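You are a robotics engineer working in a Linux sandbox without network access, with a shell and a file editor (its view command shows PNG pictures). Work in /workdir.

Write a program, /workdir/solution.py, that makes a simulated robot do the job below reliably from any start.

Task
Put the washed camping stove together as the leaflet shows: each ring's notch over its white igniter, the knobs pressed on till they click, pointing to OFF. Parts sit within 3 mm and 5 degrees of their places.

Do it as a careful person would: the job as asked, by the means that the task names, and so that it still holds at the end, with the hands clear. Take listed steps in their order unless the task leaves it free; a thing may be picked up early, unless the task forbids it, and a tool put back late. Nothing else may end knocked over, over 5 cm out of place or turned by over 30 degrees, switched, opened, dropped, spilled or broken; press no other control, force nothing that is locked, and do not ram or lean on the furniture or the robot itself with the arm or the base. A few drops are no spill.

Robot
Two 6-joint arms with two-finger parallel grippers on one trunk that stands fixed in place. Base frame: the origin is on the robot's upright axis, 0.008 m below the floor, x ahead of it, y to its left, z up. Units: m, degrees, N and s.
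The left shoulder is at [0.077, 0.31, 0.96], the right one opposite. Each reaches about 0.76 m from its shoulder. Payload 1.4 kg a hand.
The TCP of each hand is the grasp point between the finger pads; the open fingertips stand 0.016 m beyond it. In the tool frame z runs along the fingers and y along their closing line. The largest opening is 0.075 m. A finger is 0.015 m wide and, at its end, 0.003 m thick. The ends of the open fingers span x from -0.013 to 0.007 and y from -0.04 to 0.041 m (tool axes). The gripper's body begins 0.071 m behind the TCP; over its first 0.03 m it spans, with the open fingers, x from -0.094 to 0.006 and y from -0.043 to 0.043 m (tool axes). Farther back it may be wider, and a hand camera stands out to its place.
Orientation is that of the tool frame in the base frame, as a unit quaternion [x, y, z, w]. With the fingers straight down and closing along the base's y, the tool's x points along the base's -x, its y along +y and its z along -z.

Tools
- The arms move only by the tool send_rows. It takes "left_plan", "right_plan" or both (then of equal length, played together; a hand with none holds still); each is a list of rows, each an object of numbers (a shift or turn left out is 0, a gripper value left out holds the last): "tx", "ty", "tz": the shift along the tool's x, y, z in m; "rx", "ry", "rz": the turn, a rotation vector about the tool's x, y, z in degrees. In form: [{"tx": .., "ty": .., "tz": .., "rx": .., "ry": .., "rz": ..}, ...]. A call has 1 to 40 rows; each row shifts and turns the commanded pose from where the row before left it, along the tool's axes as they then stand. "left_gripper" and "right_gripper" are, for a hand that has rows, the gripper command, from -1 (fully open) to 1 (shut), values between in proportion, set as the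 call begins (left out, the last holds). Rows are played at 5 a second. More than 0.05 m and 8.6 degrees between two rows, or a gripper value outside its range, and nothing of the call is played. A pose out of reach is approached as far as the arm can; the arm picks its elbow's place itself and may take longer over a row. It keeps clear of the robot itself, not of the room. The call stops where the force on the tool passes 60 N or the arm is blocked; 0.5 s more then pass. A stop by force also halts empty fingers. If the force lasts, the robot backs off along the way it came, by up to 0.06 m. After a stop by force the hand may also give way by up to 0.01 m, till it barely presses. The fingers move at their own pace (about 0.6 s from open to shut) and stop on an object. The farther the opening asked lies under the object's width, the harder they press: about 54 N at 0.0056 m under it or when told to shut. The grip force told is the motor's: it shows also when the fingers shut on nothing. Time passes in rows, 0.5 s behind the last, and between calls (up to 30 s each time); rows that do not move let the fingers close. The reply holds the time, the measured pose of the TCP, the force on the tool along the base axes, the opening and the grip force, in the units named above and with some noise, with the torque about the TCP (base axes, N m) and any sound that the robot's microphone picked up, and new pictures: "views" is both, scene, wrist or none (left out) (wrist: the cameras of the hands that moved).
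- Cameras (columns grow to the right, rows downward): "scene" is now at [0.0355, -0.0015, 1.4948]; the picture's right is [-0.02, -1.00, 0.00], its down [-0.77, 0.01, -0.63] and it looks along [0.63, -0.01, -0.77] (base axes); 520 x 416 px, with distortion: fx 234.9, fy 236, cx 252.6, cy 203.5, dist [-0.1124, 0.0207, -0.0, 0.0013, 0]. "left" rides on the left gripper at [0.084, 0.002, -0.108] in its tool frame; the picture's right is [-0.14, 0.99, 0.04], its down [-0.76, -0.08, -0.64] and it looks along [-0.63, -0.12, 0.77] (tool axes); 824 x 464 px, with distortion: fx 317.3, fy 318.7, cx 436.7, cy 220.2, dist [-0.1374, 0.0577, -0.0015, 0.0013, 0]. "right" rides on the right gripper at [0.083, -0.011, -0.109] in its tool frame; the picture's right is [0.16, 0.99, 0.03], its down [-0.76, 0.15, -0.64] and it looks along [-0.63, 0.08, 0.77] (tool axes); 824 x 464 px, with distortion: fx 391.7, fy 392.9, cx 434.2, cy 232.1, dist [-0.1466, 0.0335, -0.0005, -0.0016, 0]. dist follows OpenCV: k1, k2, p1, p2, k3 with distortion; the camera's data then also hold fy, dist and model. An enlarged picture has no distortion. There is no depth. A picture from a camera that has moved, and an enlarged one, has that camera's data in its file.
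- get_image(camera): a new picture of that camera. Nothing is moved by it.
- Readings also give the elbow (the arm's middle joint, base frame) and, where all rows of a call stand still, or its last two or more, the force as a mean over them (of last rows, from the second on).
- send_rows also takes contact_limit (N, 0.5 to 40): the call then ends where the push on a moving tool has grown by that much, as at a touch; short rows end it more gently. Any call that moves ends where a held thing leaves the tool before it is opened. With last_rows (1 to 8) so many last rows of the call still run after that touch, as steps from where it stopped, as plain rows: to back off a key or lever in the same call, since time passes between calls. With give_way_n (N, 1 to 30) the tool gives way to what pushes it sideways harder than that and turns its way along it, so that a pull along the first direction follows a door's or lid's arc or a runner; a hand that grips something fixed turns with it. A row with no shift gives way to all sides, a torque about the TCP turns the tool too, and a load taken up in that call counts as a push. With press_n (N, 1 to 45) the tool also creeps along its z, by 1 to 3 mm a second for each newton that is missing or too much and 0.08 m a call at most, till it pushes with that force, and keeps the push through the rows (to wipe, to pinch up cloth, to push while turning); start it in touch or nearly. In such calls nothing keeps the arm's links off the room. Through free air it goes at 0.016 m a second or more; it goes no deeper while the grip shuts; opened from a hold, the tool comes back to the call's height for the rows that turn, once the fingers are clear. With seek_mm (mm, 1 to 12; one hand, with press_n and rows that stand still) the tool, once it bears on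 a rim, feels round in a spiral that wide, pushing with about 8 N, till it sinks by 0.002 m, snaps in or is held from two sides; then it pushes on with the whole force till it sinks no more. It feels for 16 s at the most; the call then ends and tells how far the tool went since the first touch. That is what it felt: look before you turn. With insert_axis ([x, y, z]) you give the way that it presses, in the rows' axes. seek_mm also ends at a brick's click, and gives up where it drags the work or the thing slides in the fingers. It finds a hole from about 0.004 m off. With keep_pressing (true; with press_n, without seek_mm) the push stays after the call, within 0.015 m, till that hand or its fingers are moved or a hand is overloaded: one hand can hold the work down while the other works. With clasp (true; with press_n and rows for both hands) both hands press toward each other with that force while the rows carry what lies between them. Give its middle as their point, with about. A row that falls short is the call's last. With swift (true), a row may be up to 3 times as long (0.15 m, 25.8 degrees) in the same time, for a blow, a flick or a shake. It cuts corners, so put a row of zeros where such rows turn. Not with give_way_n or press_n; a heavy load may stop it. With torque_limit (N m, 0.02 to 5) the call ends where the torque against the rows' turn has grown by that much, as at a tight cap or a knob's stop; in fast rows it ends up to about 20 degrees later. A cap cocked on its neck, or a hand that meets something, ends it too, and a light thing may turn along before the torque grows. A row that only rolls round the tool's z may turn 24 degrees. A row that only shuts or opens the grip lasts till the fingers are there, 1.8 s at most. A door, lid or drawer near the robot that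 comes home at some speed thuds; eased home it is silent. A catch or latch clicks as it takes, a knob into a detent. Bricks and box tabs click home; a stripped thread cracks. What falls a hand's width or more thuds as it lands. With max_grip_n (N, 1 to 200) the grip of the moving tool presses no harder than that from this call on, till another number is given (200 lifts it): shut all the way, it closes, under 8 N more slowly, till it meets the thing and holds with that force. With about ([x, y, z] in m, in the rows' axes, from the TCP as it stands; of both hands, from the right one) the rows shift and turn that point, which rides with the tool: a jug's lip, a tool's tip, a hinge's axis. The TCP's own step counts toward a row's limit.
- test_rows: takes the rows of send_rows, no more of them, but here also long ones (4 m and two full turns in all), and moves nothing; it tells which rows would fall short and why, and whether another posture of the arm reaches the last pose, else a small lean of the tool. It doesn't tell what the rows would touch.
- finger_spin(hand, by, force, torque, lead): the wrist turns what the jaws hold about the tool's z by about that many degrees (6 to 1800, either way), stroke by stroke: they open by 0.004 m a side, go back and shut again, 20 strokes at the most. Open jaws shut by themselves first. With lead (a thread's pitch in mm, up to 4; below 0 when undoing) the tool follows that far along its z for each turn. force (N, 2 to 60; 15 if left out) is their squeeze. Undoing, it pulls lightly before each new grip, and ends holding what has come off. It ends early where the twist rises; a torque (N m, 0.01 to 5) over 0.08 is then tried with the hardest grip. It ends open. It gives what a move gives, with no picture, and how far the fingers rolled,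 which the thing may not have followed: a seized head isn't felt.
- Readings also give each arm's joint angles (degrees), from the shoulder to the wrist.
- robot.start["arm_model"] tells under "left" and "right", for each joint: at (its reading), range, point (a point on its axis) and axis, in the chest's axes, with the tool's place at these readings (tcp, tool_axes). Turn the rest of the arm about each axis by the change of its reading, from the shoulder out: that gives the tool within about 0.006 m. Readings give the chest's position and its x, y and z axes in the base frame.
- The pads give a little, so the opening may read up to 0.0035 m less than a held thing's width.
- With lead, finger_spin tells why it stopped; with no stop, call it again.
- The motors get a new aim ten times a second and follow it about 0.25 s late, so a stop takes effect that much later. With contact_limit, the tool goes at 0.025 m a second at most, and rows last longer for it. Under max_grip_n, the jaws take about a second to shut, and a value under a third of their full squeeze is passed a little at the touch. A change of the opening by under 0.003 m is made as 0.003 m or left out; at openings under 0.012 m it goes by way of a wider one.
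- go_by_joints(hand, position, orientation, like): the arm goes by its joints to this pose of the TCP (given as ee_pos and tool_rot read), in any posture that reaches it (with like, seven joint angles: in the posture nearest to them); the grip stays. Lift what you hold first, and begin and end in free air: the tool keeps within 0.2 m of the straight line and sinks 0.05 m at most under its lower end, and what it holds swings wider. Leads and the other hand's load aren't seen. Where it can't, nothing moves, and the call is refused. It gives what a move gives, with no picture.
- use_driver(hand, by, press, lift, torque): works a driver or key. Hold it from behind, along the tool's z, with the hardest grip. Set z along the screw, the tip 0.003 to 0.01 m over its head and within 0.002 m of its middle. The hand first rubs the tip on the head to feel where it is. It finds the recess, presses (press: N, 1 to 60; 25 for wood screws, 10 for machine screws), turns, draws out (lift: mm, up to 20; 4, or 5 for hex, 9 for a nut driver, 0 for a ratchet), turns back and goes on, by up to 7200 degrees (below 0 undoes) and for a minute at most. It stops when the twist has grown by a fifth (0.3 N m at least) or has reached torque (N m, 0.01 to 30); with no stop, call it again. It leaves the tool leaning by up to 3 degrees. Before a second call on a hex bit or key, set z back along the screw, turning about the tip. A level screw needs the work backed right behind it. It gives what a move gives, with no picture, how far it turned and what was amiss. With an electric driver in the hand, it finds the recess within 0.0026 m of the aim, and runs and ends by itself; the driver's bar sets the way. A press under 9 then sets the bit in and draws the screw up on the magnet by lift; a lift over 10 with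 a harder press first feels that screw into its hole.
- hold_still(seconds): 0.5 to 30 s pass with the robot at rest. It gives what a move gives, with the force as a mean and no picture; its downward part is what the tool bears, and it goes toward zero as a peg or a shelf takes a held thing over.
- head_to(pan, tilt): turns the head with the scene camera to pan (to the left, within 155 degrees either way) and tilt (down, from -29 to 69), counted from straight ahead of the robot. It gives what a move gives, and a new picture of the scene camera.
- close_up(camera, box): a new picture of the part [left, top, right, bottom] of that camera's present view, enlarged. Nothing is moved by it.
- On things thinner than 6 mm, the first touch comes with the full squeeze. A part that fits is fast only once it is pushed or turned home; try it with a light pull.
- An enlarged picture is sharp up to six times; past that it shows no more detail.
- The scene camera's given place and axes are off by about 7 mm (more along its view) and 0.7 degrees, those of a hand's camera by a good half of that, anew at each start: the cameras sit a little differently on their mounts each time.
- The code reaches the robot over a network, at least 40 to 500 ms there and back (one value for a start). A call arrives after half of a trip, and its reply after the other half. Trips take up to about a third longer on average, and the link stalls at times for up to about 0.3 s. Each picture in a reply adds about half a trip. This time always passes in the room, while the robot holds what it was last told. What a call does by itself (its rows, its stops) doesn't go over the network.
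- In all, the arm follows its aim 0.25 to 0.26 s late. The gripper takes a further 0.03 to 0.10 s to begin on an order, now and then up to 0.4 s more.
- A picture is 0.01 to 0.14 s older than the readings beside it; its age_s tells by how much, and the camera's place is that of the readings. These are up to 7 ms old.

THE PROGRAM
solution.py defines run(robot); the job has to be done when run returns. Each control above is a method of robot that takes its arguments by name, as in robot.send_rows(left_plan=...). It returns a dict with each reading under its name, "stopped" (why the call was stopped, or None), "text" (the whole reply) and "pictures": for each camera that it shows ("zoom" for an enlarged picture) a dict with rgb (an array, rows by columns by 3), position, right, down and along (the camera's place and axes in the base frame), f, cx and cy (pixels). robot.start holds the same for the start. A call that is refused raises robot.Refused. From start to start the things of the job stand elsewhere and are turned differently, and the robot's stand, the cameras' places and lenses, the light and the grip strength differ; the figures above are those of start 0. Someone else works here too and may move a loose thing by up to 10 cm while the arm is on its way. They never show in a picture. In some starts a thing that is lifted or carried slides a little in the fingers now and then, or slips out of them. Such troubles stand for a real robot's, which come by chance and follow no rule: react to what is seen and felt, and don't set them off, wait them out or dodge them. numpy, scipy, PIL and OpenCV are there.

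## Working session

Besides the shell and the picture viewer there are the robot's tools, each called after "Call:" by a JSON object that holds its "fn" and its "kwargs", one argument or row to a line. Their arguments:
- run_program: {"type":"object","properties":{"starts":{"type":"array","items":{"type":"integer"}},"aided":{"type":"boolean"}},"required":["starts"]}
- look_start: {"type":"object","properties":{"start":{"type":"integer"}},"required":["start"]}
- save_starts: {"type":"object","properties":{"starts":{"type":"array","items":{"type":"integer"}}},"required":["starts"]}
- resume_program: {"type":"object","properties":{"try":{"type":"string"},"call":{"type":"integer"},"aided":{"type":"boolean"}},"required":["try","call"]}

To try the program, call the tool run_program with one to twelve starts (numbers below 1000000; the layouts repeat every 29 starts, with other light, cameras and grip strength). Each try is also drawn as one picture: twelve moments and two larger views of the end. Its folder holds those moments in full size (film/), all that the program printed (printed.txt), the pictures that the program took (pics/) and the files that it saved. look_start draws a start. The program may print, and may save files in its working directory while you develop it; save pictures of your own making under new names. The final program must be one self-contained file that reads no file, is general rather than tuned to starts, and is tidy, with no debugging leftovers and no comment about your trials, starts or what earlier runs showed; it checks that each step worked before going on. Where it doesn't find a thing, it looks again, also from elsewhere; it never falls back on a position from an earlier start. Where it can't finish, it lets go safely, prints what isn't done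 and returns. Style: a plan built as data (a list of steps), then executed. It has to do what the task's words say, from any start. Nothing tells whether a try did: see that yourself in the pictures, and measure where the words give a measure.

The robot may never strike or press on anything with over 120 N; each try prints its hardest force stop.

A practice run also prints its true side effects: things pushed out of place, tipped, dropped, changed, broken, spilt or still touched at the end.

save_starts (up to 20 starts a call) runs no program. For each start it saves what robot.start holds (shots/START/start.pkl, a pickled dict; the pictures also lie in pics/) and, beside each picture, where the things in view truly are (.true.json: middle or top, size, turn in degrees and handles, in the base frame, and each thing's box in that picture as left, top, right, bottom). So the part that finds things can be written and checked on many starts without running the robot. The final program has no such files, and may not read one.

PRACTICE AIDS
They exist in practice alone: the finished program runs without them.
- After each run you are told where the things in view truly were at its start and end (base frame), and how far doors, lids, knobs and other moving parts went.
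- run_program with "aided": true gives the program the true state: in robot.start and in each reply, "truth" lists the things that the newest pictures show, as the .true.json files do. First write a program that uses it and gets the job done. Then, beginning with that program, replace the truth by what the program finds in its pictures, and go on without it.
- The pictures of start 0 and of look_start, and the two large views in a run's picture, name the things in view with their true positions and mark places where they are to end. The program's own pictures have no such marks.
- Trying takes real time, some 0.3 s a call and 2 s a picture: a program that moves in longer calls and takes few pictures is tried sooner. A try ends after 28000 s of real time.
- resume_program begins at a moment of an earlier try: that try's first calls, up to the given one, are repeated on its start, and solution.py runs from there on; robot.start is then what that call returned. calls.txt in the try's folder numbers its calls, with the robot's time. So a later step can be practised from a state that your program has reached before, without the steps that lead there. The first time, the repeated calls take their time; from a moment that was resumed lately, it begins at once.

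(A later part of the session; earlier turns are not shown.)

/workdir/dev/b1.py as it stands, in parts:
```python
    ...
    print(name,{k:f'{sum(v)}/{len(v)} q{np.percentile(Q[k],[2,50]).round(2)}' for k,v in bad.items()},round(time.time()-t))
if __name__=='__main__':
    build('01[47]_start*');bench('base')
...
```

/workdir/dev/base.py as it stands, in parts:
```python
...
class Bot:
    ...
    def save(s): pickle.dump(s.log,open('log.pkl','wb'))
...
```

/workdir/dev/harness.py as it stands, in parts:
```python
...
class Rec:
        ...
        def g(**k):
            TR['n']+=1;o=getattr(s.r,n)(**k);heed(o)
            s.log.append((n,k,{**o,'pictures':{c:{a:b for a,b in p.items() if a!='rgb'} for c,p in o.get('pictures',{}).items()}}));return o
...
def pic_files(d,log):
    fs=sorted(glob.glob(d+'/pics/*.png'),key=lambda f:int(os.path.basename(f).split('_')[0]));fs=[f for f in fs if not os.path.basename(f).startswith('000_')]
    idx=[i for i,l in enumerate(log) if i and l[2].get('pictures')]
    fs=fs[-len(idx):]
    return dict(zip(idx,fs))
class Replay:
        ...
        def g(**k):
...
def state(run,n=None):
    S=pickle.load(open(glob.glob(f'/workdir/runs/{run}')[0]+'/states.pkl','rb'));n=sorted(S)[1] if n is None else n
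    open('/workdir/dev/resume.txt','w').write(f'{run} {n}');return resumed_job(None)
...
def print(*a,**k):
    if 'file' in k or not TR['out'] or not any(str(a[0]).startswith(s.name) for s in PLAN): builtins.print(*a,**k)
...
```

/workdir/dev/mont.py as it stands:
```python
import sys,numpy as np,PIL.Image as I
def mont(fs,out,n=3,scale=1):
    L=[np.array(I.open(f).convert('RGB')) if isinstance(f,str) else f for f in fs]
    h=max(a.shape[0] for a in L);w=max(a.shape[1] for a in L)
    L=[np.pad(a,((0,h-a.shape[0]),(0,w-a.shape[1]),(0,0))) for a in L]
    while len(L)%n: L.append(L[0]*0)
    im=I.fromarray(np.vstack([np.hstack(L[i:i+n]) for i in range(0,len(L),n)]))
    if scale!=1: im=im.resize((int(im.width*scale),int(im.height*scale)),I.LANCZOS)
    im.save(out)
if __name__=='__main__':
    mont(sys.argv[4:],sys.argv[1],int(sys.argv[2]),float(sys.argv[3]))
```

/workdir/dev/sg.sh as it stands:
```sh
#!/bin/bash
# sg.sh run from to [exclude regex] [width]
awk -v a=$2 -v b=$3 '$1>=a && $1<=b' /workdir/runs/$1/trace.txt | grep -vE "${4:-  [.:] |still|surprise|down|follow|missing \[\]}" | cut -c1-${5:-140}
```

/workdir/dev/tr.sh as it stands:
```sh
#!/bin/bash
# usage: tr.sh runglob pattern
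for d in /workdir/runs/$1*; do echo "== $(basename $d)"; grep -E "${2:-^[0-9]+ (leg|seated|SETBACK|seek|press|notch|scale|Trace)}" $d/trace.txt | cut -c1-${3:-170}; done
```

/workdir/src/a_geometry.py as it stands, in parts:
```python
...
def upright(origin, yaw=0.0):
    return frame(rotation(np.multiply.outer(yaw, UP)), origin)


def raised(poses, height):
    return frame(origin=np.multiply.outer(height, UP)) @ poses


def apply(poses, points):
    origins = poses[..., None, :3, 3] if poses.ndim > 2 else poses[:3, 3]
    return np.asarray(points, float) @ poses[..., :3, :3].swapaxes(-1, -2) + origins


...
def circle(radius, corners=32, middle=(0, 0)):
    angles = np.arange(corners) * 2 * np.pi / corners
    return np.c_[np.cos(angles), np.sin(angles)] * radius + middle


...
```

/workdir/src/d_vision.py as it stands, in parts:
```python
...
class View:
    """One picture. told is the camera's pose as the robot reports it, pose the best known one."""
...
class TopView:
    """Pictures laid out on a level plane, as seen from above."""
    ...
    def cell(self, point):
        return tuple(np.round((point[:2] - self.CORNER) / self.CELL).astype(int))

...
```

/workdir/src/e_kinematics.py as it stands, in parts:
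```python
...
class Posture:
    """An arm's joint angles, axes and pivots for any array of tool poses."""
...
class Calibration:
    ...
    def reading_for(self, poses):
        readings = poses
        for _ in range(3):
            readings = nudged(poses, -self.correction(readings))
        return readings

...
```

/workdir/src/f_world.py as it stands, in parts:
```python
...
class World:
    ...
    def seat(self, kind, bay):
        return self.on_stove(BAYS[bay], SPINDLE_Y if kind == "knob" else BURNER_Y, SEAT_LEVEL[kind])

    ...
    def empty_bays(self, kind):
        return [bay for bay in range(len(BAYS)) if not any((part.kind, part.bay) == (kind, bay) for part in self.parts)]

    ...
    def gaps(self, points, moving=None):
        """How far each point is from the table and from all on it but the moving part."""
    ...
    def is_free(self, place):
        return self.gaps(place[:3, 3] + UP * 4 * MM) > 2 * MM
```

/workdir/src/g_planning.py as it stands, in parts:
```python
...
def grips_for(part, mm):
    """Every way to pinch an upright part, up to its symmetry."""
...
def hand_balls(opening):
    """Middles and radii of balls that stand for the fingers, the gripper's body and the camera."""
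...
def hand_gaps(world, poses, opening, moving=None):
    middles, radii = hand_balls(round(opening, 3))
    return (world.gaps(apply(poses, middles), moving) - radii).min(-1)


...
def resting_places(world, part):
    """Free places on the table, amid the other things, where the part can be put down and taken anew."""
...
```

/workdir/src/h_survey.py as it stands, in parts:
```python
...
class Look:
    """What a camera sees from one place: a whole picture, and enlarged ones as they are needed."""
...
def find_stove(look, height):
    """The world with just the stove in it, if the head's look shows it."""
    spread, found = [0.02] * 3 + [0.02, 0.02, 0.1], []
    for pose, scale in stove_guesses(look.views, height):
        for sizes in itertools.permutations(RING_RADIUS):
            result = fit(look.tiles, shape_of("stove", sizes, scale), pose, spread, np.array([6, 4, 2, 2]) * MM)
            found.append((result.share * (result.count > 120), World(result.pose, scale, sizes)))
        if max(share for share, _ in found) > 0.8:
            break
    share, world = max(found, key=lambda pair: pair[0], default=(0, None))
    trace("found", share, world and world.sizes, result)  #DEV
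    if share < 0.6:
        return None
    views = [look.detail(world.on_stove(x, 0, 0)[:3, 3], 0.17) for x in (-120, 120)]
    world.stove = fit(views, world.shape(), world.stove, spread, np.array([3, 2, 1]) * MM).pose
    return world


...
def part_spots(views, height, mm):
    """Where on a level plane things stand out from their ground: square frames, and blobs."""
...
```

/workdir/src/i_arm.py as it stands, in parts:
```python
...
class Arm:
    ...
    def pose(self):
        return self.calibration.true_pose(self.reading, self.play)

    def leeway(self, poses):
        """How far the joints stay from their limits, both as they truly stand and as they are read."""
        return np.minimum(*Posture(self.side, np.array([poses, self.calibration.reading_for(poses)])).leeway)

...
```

View /workdir/v/a.png

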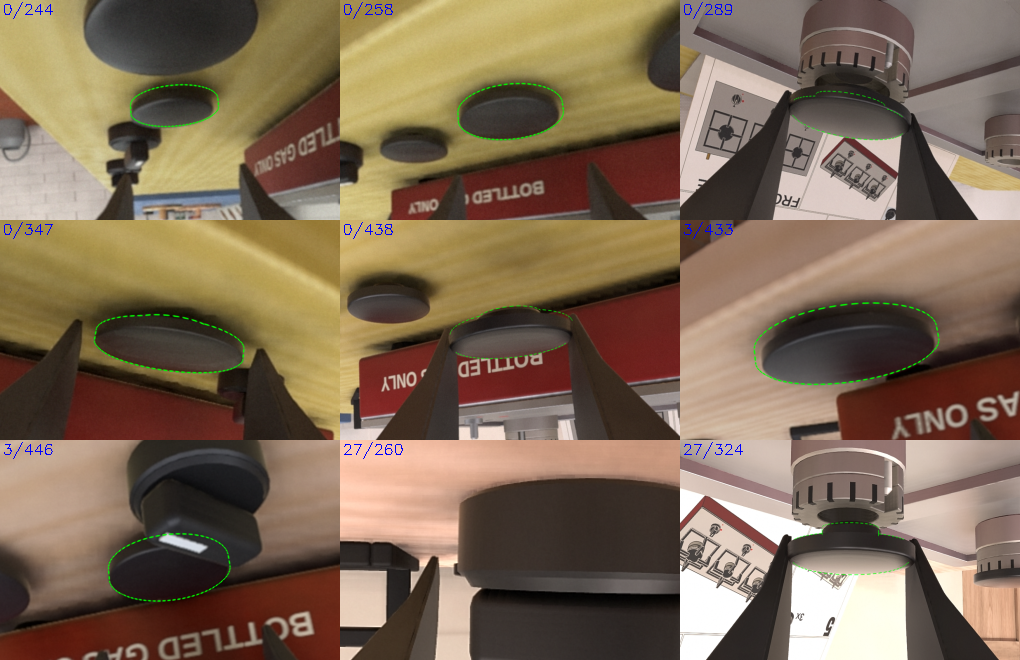

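```bash
cd /workdir && dev/sg.sh 020_start3 55 110 "  [.:] |surprise|down|stove [LR]|still.*q 0.[89]" | head -40;  dev/sg.sh 020_start3 215 222 "surprise"; dev/tr.sh 020_start21 "drag|follow" | head -12; cat > dev/why.py <<'E'
from lib import *
def why(j,part,bay):
    w=j.world;G=grips_for(part,w.mm);n=SYMMETRY[part.kind];alike=upright((0,0,0),np.arange(n)*2*np.pi/n)
    print(part,part.pose[:3,3],'in stove',(inv(w.stove)@part.pose)[:2,3]/w.mm,'rest',len(resting_places(w,part)))
    for arm in j.arms:
        for nm,P in (('src',part.pose),('seat',w.seat(part.kind,bay))):
            T=((P@alike)[:,None]@np.array([g.pose for g in G])).reshape(-1,4,4);GG=G*n;ok=np.flatnonzero(Posture(arm.side,T).leeway>0)
            if not len(ok): continue
            lw=np.minimum(arm.leeway(T[ok]),arm.leeway(raised(T[ok],HOVER)));gap=np.array([hand_gaps(w,T[i],GG[i].opening,part) for i in ok]);k=np.minimum(lw/DEG,gap/MM).argmax();i=ok[k]
            m,r=hand_balls(round(GG[i].opening,3));b=(w.gaps(apply(T[i],m),part)-r).argmin()
            print(' ',arm.name,nm,'r %.3f'%norm((P[:3,3]-SHOULDER*[1,arm.side,1])[:2]),'n',((lw>0)&(gap>0)).sum(),'best lean',round(GG[i].lean/DEG),'lw %.1f gap %.1f'%(lw[k]/DEG,gap[k]/MM),'ball',(m[b]/MM).round(),(Posture(arm.side,T[i]).angles/DEG).round(),(Posture(arm.side,arm.calibration.reading_for(T[i])).angles/DEG).round())
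if __name__=='__main__':
    for a in sys.argv[1:]:
        run,n,kind=a.split(':');j=state(run,int(n))
        for p in j.world.parts:
            if p.kind==kind and p.bay is None: why(j,p,j.world.sizes.index(p.size) if p.size else j.world.empty_bays(kind)[0])
E
cd dev; python why.py 020_start21:128:ring 020_start24:487:knob 020_start27:343:cap
```

```text
55 width 0.006 0.006304
56 drag 4.104 0.0007926
57 drag 4.754 0.002492
58 drag 5.404 0.004192
59 drag 4.879 0.008241
60 drag 5.196 0.01061
61 drag 4.36 0.01528
62 drag 4.6 0.0178
63 drag 3.862 0.02228
64 drag 4.641 0.02372
65 drag 4.706 0.02659
66 drag 5.095 0.02881
67 drag 5.297 0.03141
68 drag 4.99 0.03502
69 drag 5.332 0.03734
70 drag 5.114 0.04077
80 follow [sh 0.92 q 0.82 n 388] (-23.1 3.8 0.0 -0.0 -0.0 -5.4)
81 still small cap [sh 0.51 q 0.43 n 26] (-4.5 -0.1 0.0 -0.0 -0.0 0.0)
81 still medium ring [sh 0.43 q 0.28 n 52] (-3.7 -1.3 0.0 0.1 -0.0 -0.6)
82 lead small cap 0.9041 [sh 0.97 q 0.91 n 59]
82 missing ['small ring', 'medium ring']
82 leg large ring 2 left lean 55 w 56.7 open 69 head 45 from [ 0.54 -0.14] to [0.69 0.05] last True
85 spot large ring [sh 0.83 q 0.69 n 95] moved (1.9 -0.7 -1.3 -0.1 -0.2 0.1) truth-est [-60.4  11.7   0.4] yaw -6.1 tilt 0/0.2
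95 notch 52 [sh 0.95 q 0.87 n 36] [sh 0.33 q 0.17 n 16]
95 spot large ring [sh 0.95 q 0.87 n 36] moved (-1.1 -1.4 2.0 -0.1 -0.0 0.0) truth-est [-59.5  13.1  -1.6] yaw -6.1 tilt 0/0.4
101 width 0.0552 0.05673
105 hold large ring [sh 0.97 q 0.92 n 37] moved (-0.4 0.3 0.4 0.2 0.2 0.0) truth-est [-58.6  13.4  -2.5] yaw -5.9 tilt 1/0.3
108 hold large ring [sh 1.00 q 0.94 n 38] moved (-0.0 0.0 0.0 -0.1 -0.1 0.0) truth-est [-37.8  -2.9  -3.7] yaw -5.3 tilt 1/0.8
215 stove R [sh 0.00 q 0.00 n 0] (-0.0 -0.0 -0.0 -0.0 0.0 0.0)
216 hold small ring [sh 0.94 q 0.87 n 85] moved (1.8 -0.2 1.0 -0.1 -0.5 0.1) truth-est [-72.6  -2.7  -4.2] yaw -5.6 tilt 0/0.6
217   . R 25 lag (4.1 3.2 0.3 0.5 -0.6 0.6) F [ 1.  1. -0.] w 0.0386   
218 stove R [sh 0.87 q 0.74 n 174] (0.6 -0.9 0.8 -0.1 -0.2 -0.2)
219 hold small ring [sh 0.99 q 0.91 n 89] moved (0.1 0.2 -0.1 0.1 -0.0 -0.0) truth-est [-31.   19.2  -1.3] yaw -5.1 tilt 0/0.2
220   . R 2 lag (4.2 5.7 1.1 0.8 -0.7 0.4) F [ 1.  2. -0.] w 0.0386   
220 down (-0.3 -2.5 24.7 -0.2 0.0 -0.5) 0.002949
221   . R 2 lag (5.7 5.0 0.7 0.9 -0.9 0.2) F [-2. -1.  1.] w 0.0386   
221 down (-1.1 0.3 15.2 -0.3 0.2 -0.3) 0.003445
222   . R 2 lag (6.2 2.7 -8.8 0.4 -1.1 -0.1) F [-2. -2.  2.] w 0.0386   
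222 down (-1.1 2.8 14.6 0.2 0.4 -0.0) 0.01298
222 SETBACK something is in the way of the small ring
== 020_start21
43 follow [sh 0.92 q 0.80 n 368] (-0.1 0.3 0.0 -0.0 -0.0 0.0)
60 drag 4.144 0.0007111
61 drag 5.457 0.001086
62 drag 6.185 0.00263
63 drag 7.233 0.003534
64 drag 7.368 0.006265
65 drag 6.7 0.0106
66 drag 6.545 0.01391
67 drag 6.962 0.01608
68 drag 7.163 0.01867
69 drag 6.734 0.02253
medium ring [ 0.55 -0.28  0.73] in stove [302.05 -57.86] rest 96
  left seat r 0.653 n 30 best lean 55 lw 24.4 gap 4.0 ball [ 6. 30. 16.] [ -5.  63.  61.   5. -25.  19.] [ -5.  63.  60.   8. -26.  18.]
  right src r 0.492 n 177 best lean 50 lw 32.5 gap 15.4 ball [  6. -29.  16.] [-11.  57.  79.  36.  49. -78.] [-10.  53.  85.  30.  48. -79.]
large ring [0.5  0.27 0.73] in stove [-213.33 -164.83] rest 72
  left src r 0.443 n 110 best lean 50 lw 32.0 gap 15.3 ball [ 6. 33. 16.] [-12.  37. 128. -29.  26. -24.] [-12.  36. 128. -27.  25. -25.]
  right src r 0.717 n 0 best lean 60 lw 2.1 gap -0.3 ball [  91.  -15. -130.] [52. 84. 36. -0.  1. -0.] [54. 80. 41. -5. -2.  0.]
  right seat r 0.624 n 52 best lean 65 lw 39.3 gap 4.1 ball [ 6. 34. 16.] [  5.  59.  76. -10.  43. -25.] [  6.  56.  81. -15.  41. -26.]
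knob [ 0.71 -0.26  0.74] in stove [277.04 173.02] rest 168
  left seat r 0.566 n 134 best lean 65 lw 42.5 gap 6.6 ball [ 6. 12. 16.] [-54.  44. 100. -22.  39. -22.] [-55.  43. 103. -25.  40. -25.]
  right src r 0.650 n 0 best lean 60 lw 0.0 gap -0.7 ball [  91.   15. -130.] [ -7.  78.  41.  18.  47. -39.] [ -6.  83.  34.  21.  49. -38.]
  right seat r 0.455 n 344 best lean 0 lw 8.9 gap 6.8 ball [  6. -12.  16.] [24. 57. 53. 70.  0. 33.] [24. 59. 51. 71.  2. 34.]
small cap [ 0.61 -0.35  0.73] in stove [283.02 123.39] rest 14
  left seat r 0.624 n 60 best lean 55 lw 29.0 gap 6.1 ball [  6. -28.  16.] [-41.  58.  66.   9.  34. -28.] [-41.  58.  65.  11.  35. -28.]
  right src r 0.552 n 0 best lean 55 lw 51.8 gap -0.7 ball [  7. -38. -27.] [ -7.  51. 106. -32.   6.  -4.] [ -6.  50. 108. -34.   4.  -7.]
  right seat r 0.582 n 88 best lean 55 lw 61.1 gap 6.2 ball [  6. -28.  16.] [ 25.  43.  97. -15.   6.  -5.] [ 26.  42.  98. -17.   5.  -7.]
```

```bash
cd /workdir && grep -E "lead.*ring|missing" runs/020_start3/trace.txt | head -24 | cut -c1-90; cat >> dev/harness.py <<'E'
def head_look(run,n,job):
    """the head look that ended at or before call n"""
    d=glob.glob(f'/workdir/runs/{run}')[0];L=pickle.load(open(d+'/log.pkl','rb'));F=pic_files(d,L)
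    i=max(k for k in range(n+1) if L[k][0]=='get_image' and L[k][1]['camera']=='scene');V=[]
    while i<len(L) and (not V or L[i][0]=='close_up'):
        p=list(L[i][2]['pictures'].values())[0];v=View({**p,'rgb':np.array(PIL.Image.open(F[i]).convert('RGB'))});v.pose=v.told@job.head.tilt_error;V.append(v);i+=1
    k=Look.__new__(Look);k.whole,k.tiles,k.details=V[0],V[1:4],V[4:];k.truth=L[i-len(V)][2].get('truth')
    k.enlarged=lambda px,z:k.tiles[int(np.clip(px[0]//174,0,2))];return k
E
cd dev; python - <<'E'
from lib import *
j=state('020_start3',82);w=j.world;k=head_look('020_start3',82,j)
top=TopView(k.views,w.table+6*w.mm);im=top.rgb.astype(np.uint8).copy()
fr,bl=part_spots(k.views,w.table,w.mm)
for b in bl: cv2.circle(im,tuple(int(x) for x in top.cell(b[:3,3])[::-1]),3,(0,255,0) if w.is_free(b) else (255,0,0),1)
PIL.Image.fromarray(im[::-1,::-1][40:400,60:900]).save('/workdir/v/a.png');print(len(bl))
E
```

```text
47 lead medium ring 0.6214 [sh 0.98 q 0.91 n 123]
48 lead large ring 0.5752 [sh 0.97 q 0.89 n 138]
48 missing ['small ring']
82 missing ['small ring', 'medium ring']
142 missing ['small ring', 'medium ring']
163 lead small ring 0.5464 [sh 0.99 q 0.91 n 107]
186 lead medium ring 0.3276 [sh 0.27 q 0.15 n 17]
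189 lead medium ring 0.3565 [sh 0.00 q 0.00 n 0]
203 missing ['medium ring']
241 missing ['medium ring', 'small ring']
257 lead small ring 0.299 [sh 0.98 q 0.90 n 100]
269 lead medium ring 0.2862 [sh 0.43 q 0.33 n 6]
286 lead medium ring 0.2945 [sh 0.24 q 0.15 n 14]
289 lead medium ring 0.2893 [sh 0.96 q 0.88 n 110]
298 missing []
403 missing []
444 missing []
457 missing []
471 missing []
484 missing []
498 missing []
512 missing []
526 missing []
540 missing []
101
```

View /workdir/v/a.png

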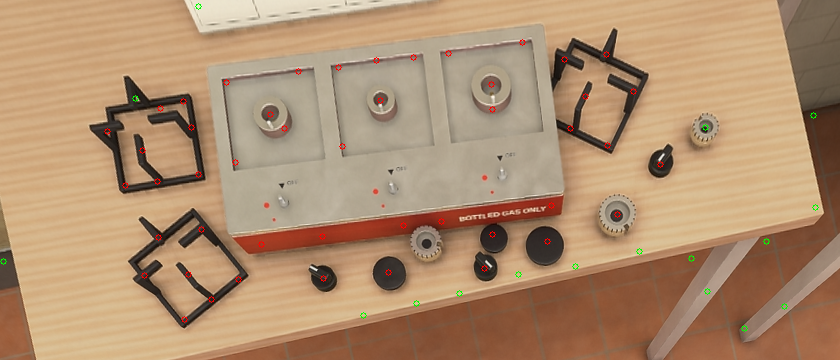

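```bash
cd /workdir && wc -l src/*.py dev/*.py && cat src/a_geometry.py src/b_shape.py src/c_models.py
```

```text
    94 src/a_geometry.py
    87 src/b_shape.py
   115 src/c_models.py
   240 src/d_vision.py
   105 src/e_kinematics.py
   119 src/f_world.py
   205 src/g_planning.py
   192 src/h_survey.py
   164 src/i_arm.py
   416 src/j_job.py
    28 dev/b1.py
    71 dev/base.py
    34 dev/c1.py
    39 dev/c2.py
    32 dev/c3.py
    12 dev/c4.py
    26 dev/c5.py
    84 dev/ef.py
   130 dev/harness.py
    18 dev/kin0.py
    20 dev/lay.py
    26 dev/lib.py
     7 dev/lk.py
    16 dev/m1.py
    27 dev/m2.py
    12 dev/m3.py
    29 dev/m4.py
    15 dev/m5.py
    29 dev/m6.py
    58 dev/models.py
    11 dev/mont.py
    18 dev/overview.py
    32 dev/p1.py
    12 dev/p2.py
     7 dev/rp.py
    17 dev/s1.py
    21 dev/s2.py
     3 dev/stub.py
    17 dev/t1.py
     8 dev/t2.py
     6 dev/t3.py
     5 dev/t4.py
    29 dev/t5.py
     8 dev/t6.py
    17 dev/t7.py
    24 dev/t8.py
     9 dev/t9.py
     6 dev/tx.py
    16 dev/why.py
  2716 total
import functools
import itertools
import re
from dataclasses import dataclass, field

import cv2
import numpy as np
from scipy.ndimage import maximum_filter1d, median_filter, uniform_filter1d
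from scipy.spatial import ConvexHull
from scipy.spatial.transform import Rotation

MM = 0.001
DEG = np.pi / 180
UP = np.array([0.0, 0.0, 1.0])
inv = np.linalg.inv
norm = np.linalg.norm


# ---------------------------------------------------------------- geometry

def rotation(vectors):
    vectors = np.array(vectors, float)
    return Rotation.from_rotvec(vectors.reshape(-1, 3)).as_matrix().reshape(*vectors.shape, 3)


def rotation_vector(matrix):
    return Rotation.from_matrix(matrix[:3, :3]).as_rotvec()


def frame(axes=np.eye(3), origin=(0, 0, 0)):
    poses = np.tile(np.eye(4), (*np.broadcast_shapes(np.shape(axes)[:-2], np.shape(origin)[:-1]), 1, 1))
    poses[..., :3, :3], poses[..., :3, 3] = axes, origin
    return poses


def upright(origin, yaw=0.0):
    return frame(rotation(np.multiply.outer(yaw, UP)), origin)


def raised(poses, height):
    return frame(origin=np.multiply.outer(height, UP)) @ poses


def apply(poses, points):
    origins = poses[..., None, :3, 3] if poses.ndim > 2 else poses[:3, 3]
    return np.asarray(points, float) @ poses[..., :3, :3].swapaxes(-1, -2) + origins


def nudged(poses, steps):
    """Each pose shifted by its step[:3] and turned by step[3:] about its own origin, in outer axes."""
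    return frame(rotation(steps[..., 3:]) @ poses[..., :3, :3], poses[..., :3, 3] + steps[..., :3])


def offset(start, end):
    """The step that nudges one pose into another."""
    return np.r_[end[:3, 3] - start[:3, 3], rotation_vector(end[:3, :3] @ start[:3, :3].T)]


def yaw_of(pose):
    return np.arctan2(pose[1, 0] - pose[0, 1], pose[0, 0] + pose[1, 1])


def tilt_of(pose):
    return np.arccos(np.clip(pose[2, 2], -1, 1))


def wrapped(angle, period=2 * np.pi):
    return (angle + period / 2) % period - period / 2


def unit(vectors):
    return vectors / (norm(vectors, axis=-1, keepdims=True) + 1e-12)


def dot(a, b):
    return np.einsum("...i,...i->...", a, b)


def circle(radius, corners=32, middle=(0, 0)):
    angles = np.arange(corners) * 2 * np.pi / corners
    return np.c_[np.cos(angles), np.sin(angles)] * radius + middle


def rectangle(x0, x1, y0, y1):
    return np.array([[x0, y0], [x1, y0], [x1, y1], [x0, y1]], float)


def level(outline, z):
    return np.c_[outline, np.full(len(outline), float(z))]


def distance(start, end):
    """How far apart two poses are, with a turn counted as its arc at a hand's length."""
    return norm(offset(start, end) * [1, 1, 1, 0.15, 0.15, 0.15])
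# ---------------------------------------------------------------- shapes

DARK, SHADED, LIGHT = 0.0, 0.5, 1.0


class Shape:
    """A thing as the cameras see it: convex blocks, and short edges between faces of known tone.

    It is drawn in millimetres at nominal size and stored in metres. Each edge row holds its
    middle, its run, the normals of the faces on its left and right, and their two tones.
    """

    def __init__(self, tint=(0.5, 0.5, 0.0)):
        self.tint = tint
        self.edges = np.zeros((0, 14))
        self.faces = []                  # the planes of each block
        self.balls = np.zeros((0, 4))    # and a ball round it

    def add_edges(self, starts, ends, normals, tones, pieces=1):
        run = (ends - starts) / pieces * MM
        left, right = (np.broadcast_to(normal, starts.shape) for normal in normals)
        for piece in range(pieces):
            rows = np.c_[starts * MM + run * (piece + 0.5), run, left, right,
                         np.tile(tones, (len(starts), 1))]
            self.edges = np.r_[self.edges, rows]

    def add_mark(self, outline, tone=DARK, pieces=1, sides=slice(None)):
        """A flat patch of colour; the outline runs anticlockwise as seen from outside."""
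        normal = unit(np.cross(outline[1] - outline[0], outline[2] - outline[1]))
        self.add_edges(outline[sides], np.roll(outline, -1, 0)[sides], (normal, normal),
                       (tone, DARK if tone == LIGHT else LIGHT), pieces)

    def add_block(self, corners):
        middle = corners.mean(0)
        self.balls = np.r_[self.balls, [np.r_[middle, norm(corners - middle, axis=1).max()] * MM]]
        self.faces.append(np.unique(ConvexHull(corners * MM).equations.round(6), axis=0))

    def add_loft(self, outlines, tones=DARK, pieces=(1, 2), solid=True):
        """A body through a stack of outlines; tones are those of its foot, each band and its top."""
        stack = np.array(outlines, float)
        ahead = np.roll(stack, -1, 1)
        axis = np.tile(unit(stack[-1].mean(0) - stack[0].mean(0)), (1, stack.shape[1], 1))
        normals = np.r_[-axis, unit(np.cross((ahead - stack)[:-1], np.diff(stack, axis=0))), axis]
        tones = np.broadcast_to(tones, len(normals))
        for i, outline in enumerate(stack):
            self.add_edges(outline, ahead[i], normals[[i + 1, i]], tones[[i + 1, i]], pieces[0])
            if i:
                self.add_edges(stack[i - 1], outline, (np.roll(normals[i], 1, 0), normals[i]),
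                               tones[[i, i]], pieces[1])
        if solid:
            self.add_block(stack.reshape(-1, 3))

    def add_turned(self, profile, tones=DARK, middle=(0, 0), corners=32):
        self.add_loft([level(circle(radius, corners, middle), z) for radius, z in profile], tones)

    def scaled(self, scale):
        shape = Shape(self.tint)
        shape.edges = np.c_[self.edges[:, :6] * scale, self.edges[:, 6:]]
        shape.balls = self.balls * scale
        shape.faces = [faces * [1, 1, 1, scale] for faces in self.faces]
        return shape

    def hides(self, points, eye, margin):
        """Which points lie behind this shape, grown by a margin, as seen from the eye."""
        hidden = np.zeros(len(points), bool)
        rays = eye - points
        sights = eye - self.balls[:, :3]
        passing = dot(sights, sights) - (unit(rays) @ sights.T) ** 2 < (self.balls[:, 3] + 2 * abs(margin)) ** 2
        for block in np.flatnonzero(passing.any(0)):
            near, faces = np.flatnonzero(passing[:, block]), self.faces[block]
            rate = rays[near] @ faces[:, :3].T + 1e-12
            cross = (margin - faces[:, 3] - points[near] @ faces[:, :3].T) / rate
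            enter = np.where(rate < 0, cross, 0).max(1, initial=0)
            leave = np.where(rate > 0, cross, 1).min(1, initial=1)
            hidden[near[enter < leave]] = True
        return hidden

    def seen_from(self, eye):
        """The edges that show from the eye, and for each +1 if its left is the darker side, else -1."""
        sight = unit(eye - self.edges[:, :3])
        facing = np.c_[dot(sight, self.edges[:, 6:9]), dot(sight, self.edges[:, 9:12])] > 0
        left, right = np.where(facing, self.edges[:, 12:], LIGHT).T
        shown = np.flatnonzero(left != right)
        # An outline is lost in front of the same shape as well as behind it.
        start = np.where(facing[shown].all(1), 0.5 * MM, -0.3)[:, None]
        shown = shown[~self.hides(self.edges[shown, :3] + sight[shown] * start, eye, -0.05 * MM)]
        return shown, np.sign(right - left)[shown]
# ---------------------------------------------------------------- the stove, its parts and the fingers

# Nominal millimetres. The stove's frame lies in the middle of its top plate, x to the right, y to the back.
STOVE_HALF, STOVE_HEIGHT = (240, 120), 58.2
BAYS, BURNER_Y, SPINDLE_Y = (-155, 0, 155), 33.6, -86.4
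WELL_HALF, WELL_DEPTH, SPINDLE_WIDTH = 65.5, 4.9, 6
BURNER_TOP, IGNITER_TOP, SPINDLE_TOP, COLLAR_TOP = 7.6, 18, 12.7, 2.7
DOTS = ((-24.9, -86.35, 3.84), (-17.0, -107.85, 2.26))
RING_RADIUS = {"small": 19, "medium": 23, "large": 27}
RING_SLOTS = {"small": 16, "medium": 19, "large": 22}
RING_SPIGOT, RING_TOP, NOTCH, CAP_SPIGOT, POST = 11, 25, 7, 5, 59
# Cuts through a finger, in the tool frame: z, back x, front x, inner y, outer y.
FINGER_SECTIONS = ((-53, -80, 6.6, 2.4, 24.7), (-35, -49.9, 6.6, 2.4, 17.25), (-11, -28.8, 6.6, 0.55, 7.3),
                   (15, -6.3, 6.8, 0, 2.5), (16.2, -3.95, 5.0, 0, 2.45))


def stove_shape(sizes):
    shape = Shape(tint=(0.0, 0.8, 0.2))
    wall = np.array([[-60, WELL_HALF, -WELL_DEPTH], [60, WELL_HALF, -WELL_DEPTH],
                     [60, WELL_HALF, -0.4], [-60, WELL_HALF, -0.4]])
    for x, size in zip(BAYS, sizes):
        radius, middle = RING_RADIUS[size] + 0.9, (x, BURNER_Y)
        for dx, y, dot_radius in DOTS:
            shape.add_mark(level(circle(dot_radius, 20, (x + dx, y)), 0))
        shape.add_mark(level([[x, -66.42], [x + 4.36, -58.26], [x - 4.36, -58.26]], 0), pieces=5)
        for side in range(4):
            shape.add_mark(apply(upright([*middle, 0], side * np.pi / 2), wall), pieces=16, sides=[0, 2])
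        shape.add_loft([level(circle(radius, 48, middle), z) for z in (-WELL_DEPTH, 8.0)],
                       (LIGHT, SHADED, LIGHT), solid=False)
        shape.add_block(np.vstack([level(circle(radius, 12, middle), z) for z in (-WELL_DEPTH, 7.0)]))
        add_bore(shape, radius / 2 + 0.15, 8.1, middle)
    shape.add_block(np.vstack([level(rectangle(-240, 240, -119, 120), z) for z in (-STOVE_HEIGHT, -WELL_DEPTH - 0.5)]))
    return shape


def add_bore(shape, radius, z, middle=(0, 0)):
    """The mouth of a round hole, whose far wall shows darker than the face around it."""
    rim, inward = level(circle(radius, 32, middle), z), -level(circle(1, 32), 0)
    shape.add_edges(rim, np.roll(rim, -1, 0), (inward, inward), (SHADED, LIGHT))


def slot_angles(size):
    """Where a ring's flame slots lie, counted from its notch."""
    first = np.arcsin(NOTCH / 2 / RING_RADIUS[size]) + 12.2 * DEG
    return np.linspace(first, 2 * np.pi - first, RING_SLOTS[size])


def ring_shape(size):
    """A burner ring standing on its spigot, with the notch toward -y."""
    shape, radius = Shape(), RING_RADIUS[size]
    side = np.array([[radius + 0.1, y, z] for y, z in rectangle(-0.8, 0.8, 20.3, RING_TOP)])
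    top = level(rectangle(radius - 1.9, radius + 0.1, -0.8, 0.8), RING_TOP)
    for angle in slot_angles(size):
        turn = upright((0, 0, 0), angle - np.pi / 2)
        shape.add_mark(apply(turn, top), sides=[0, 2, 3])
        shape.add_mark(apply(turn, side), sides=[1, 3], pieces=2)
        shape.add_mark(apply(turn, side), sides=[0])
    shape.add_mark(level(circle(radius / 2 - 4.0, 24), 18.2))
    add_bore(shape, radius - 8.15, RING_TOP - 0.45)
    inner, outer = circle(radius - 7.8, 12), circle(radius - 0.5, 12)
    for i in range(12):
        wall = np.array([inner[i - 1], inner[i], outer[i], outer[i - 1]])
        shape.add_block(np.r_[level(wall, RING_SPIGOT), level(wall, RING_TOP - 0.3)])
    shape.add_block(np.r_[level(circle(radius / 2, 12), 0), level(circle(radius / 2, 12), 17)])
    shape.add_block(np.r_[level(inner, RING_SPIGOT), level(inner, 17)])
    return shape


def cap_shape(size):
    shape, radius = Shape(), RING_RADIUS[size] + 2
    shape.add_turned([(radius, CAP_SPIGOT), (radius, 9.15), (radius - 1, 9.9), (radius * 0.6, 10.6), (1, 11)],
                     corners=64)
    shape.add_turned([(radius - 11.2, 0.2), (radius - 11.2, CAP_SPIGOT + 1)])
    return shape


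def knob_shape():
    """A knob with its white pointer toward +y."""
    def bar(radius, z):
        corner = circle(radius, 8, (3.2, 13.25))[:3]
        half = np.r_[corner, corner[::-1] * [-1, 1]]
        return level(np.r_[half, -half], z)

    shape = Shape()
    shape.add_turned([(18, 0.4), (18, 9.55), (16, 11.75)], corners=48)
    shape.add_loft([bar(2.77, 11), bar(2.77, 21.85), bar(1.96, 23.8), bar(0.3, 24.6)], pieces=(3, 3))
    shape.add_mark(level(rectangle(-1.57, 1.57, 1.9, 14.1), 25), LIGHT, pieces=5)
    return shape


def support_shape():
    shape = Shape()
    bars = ((rectangle(57.75, 64.25, -64.25, 64.25), 0.3, 6.95, (14, 1)),
            (rectangle(54.1, 64.0, -3.75, 3.75), 2.0, 44.2, (1, 6)),
            (rectangle(21.6, 64.0, -3.75, 3.75), 36.3, 44.2, (6, 2)))
    for side, (outline, foot, top, pieces) in itertools.product(range(4), bars):
        turn = upright((0, 0, 0), side * np.pi / 2)
        shape.add_loft([apply(turn, level(outline, z)) for z in (foot, top)], pieces=pieces)
    shape.edges = shape.edges[norm(shape.edges[:, 3:6], axis=1) > 1.0 * MM]
    return shape


@functools.lru_cache(maxsize=None)
def finger_shape(width):
    """Both fingers and the body behind them, in the tool frame."""
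    shape, half = Shape(), width / MM / 2
    for side in (1, -1):
        stack = [level(rectangle(back, front, *sorted([side * (half + inner), side * (half + outer)])), z)
                 for z, back, front, inner, outer in FINGER_SECTIONS]
        shape.add_loft(stack, pieces=(3, 10), solid=False)
        for lower, upper in zip(stack, stack[1:]):
            shape.add_block(np.r_[lower, upper])
    shape.edges = shape.edges[(shape.edges[:, 2] > -52.9 * MM) & (shape.edges[:, 0] > -40 * MM)]
    shape.add_block(np.vstack([level(rectangle(-96, 7, -half - 27, half + 27), z) for z in (-200, -54)]))
    return shape
```

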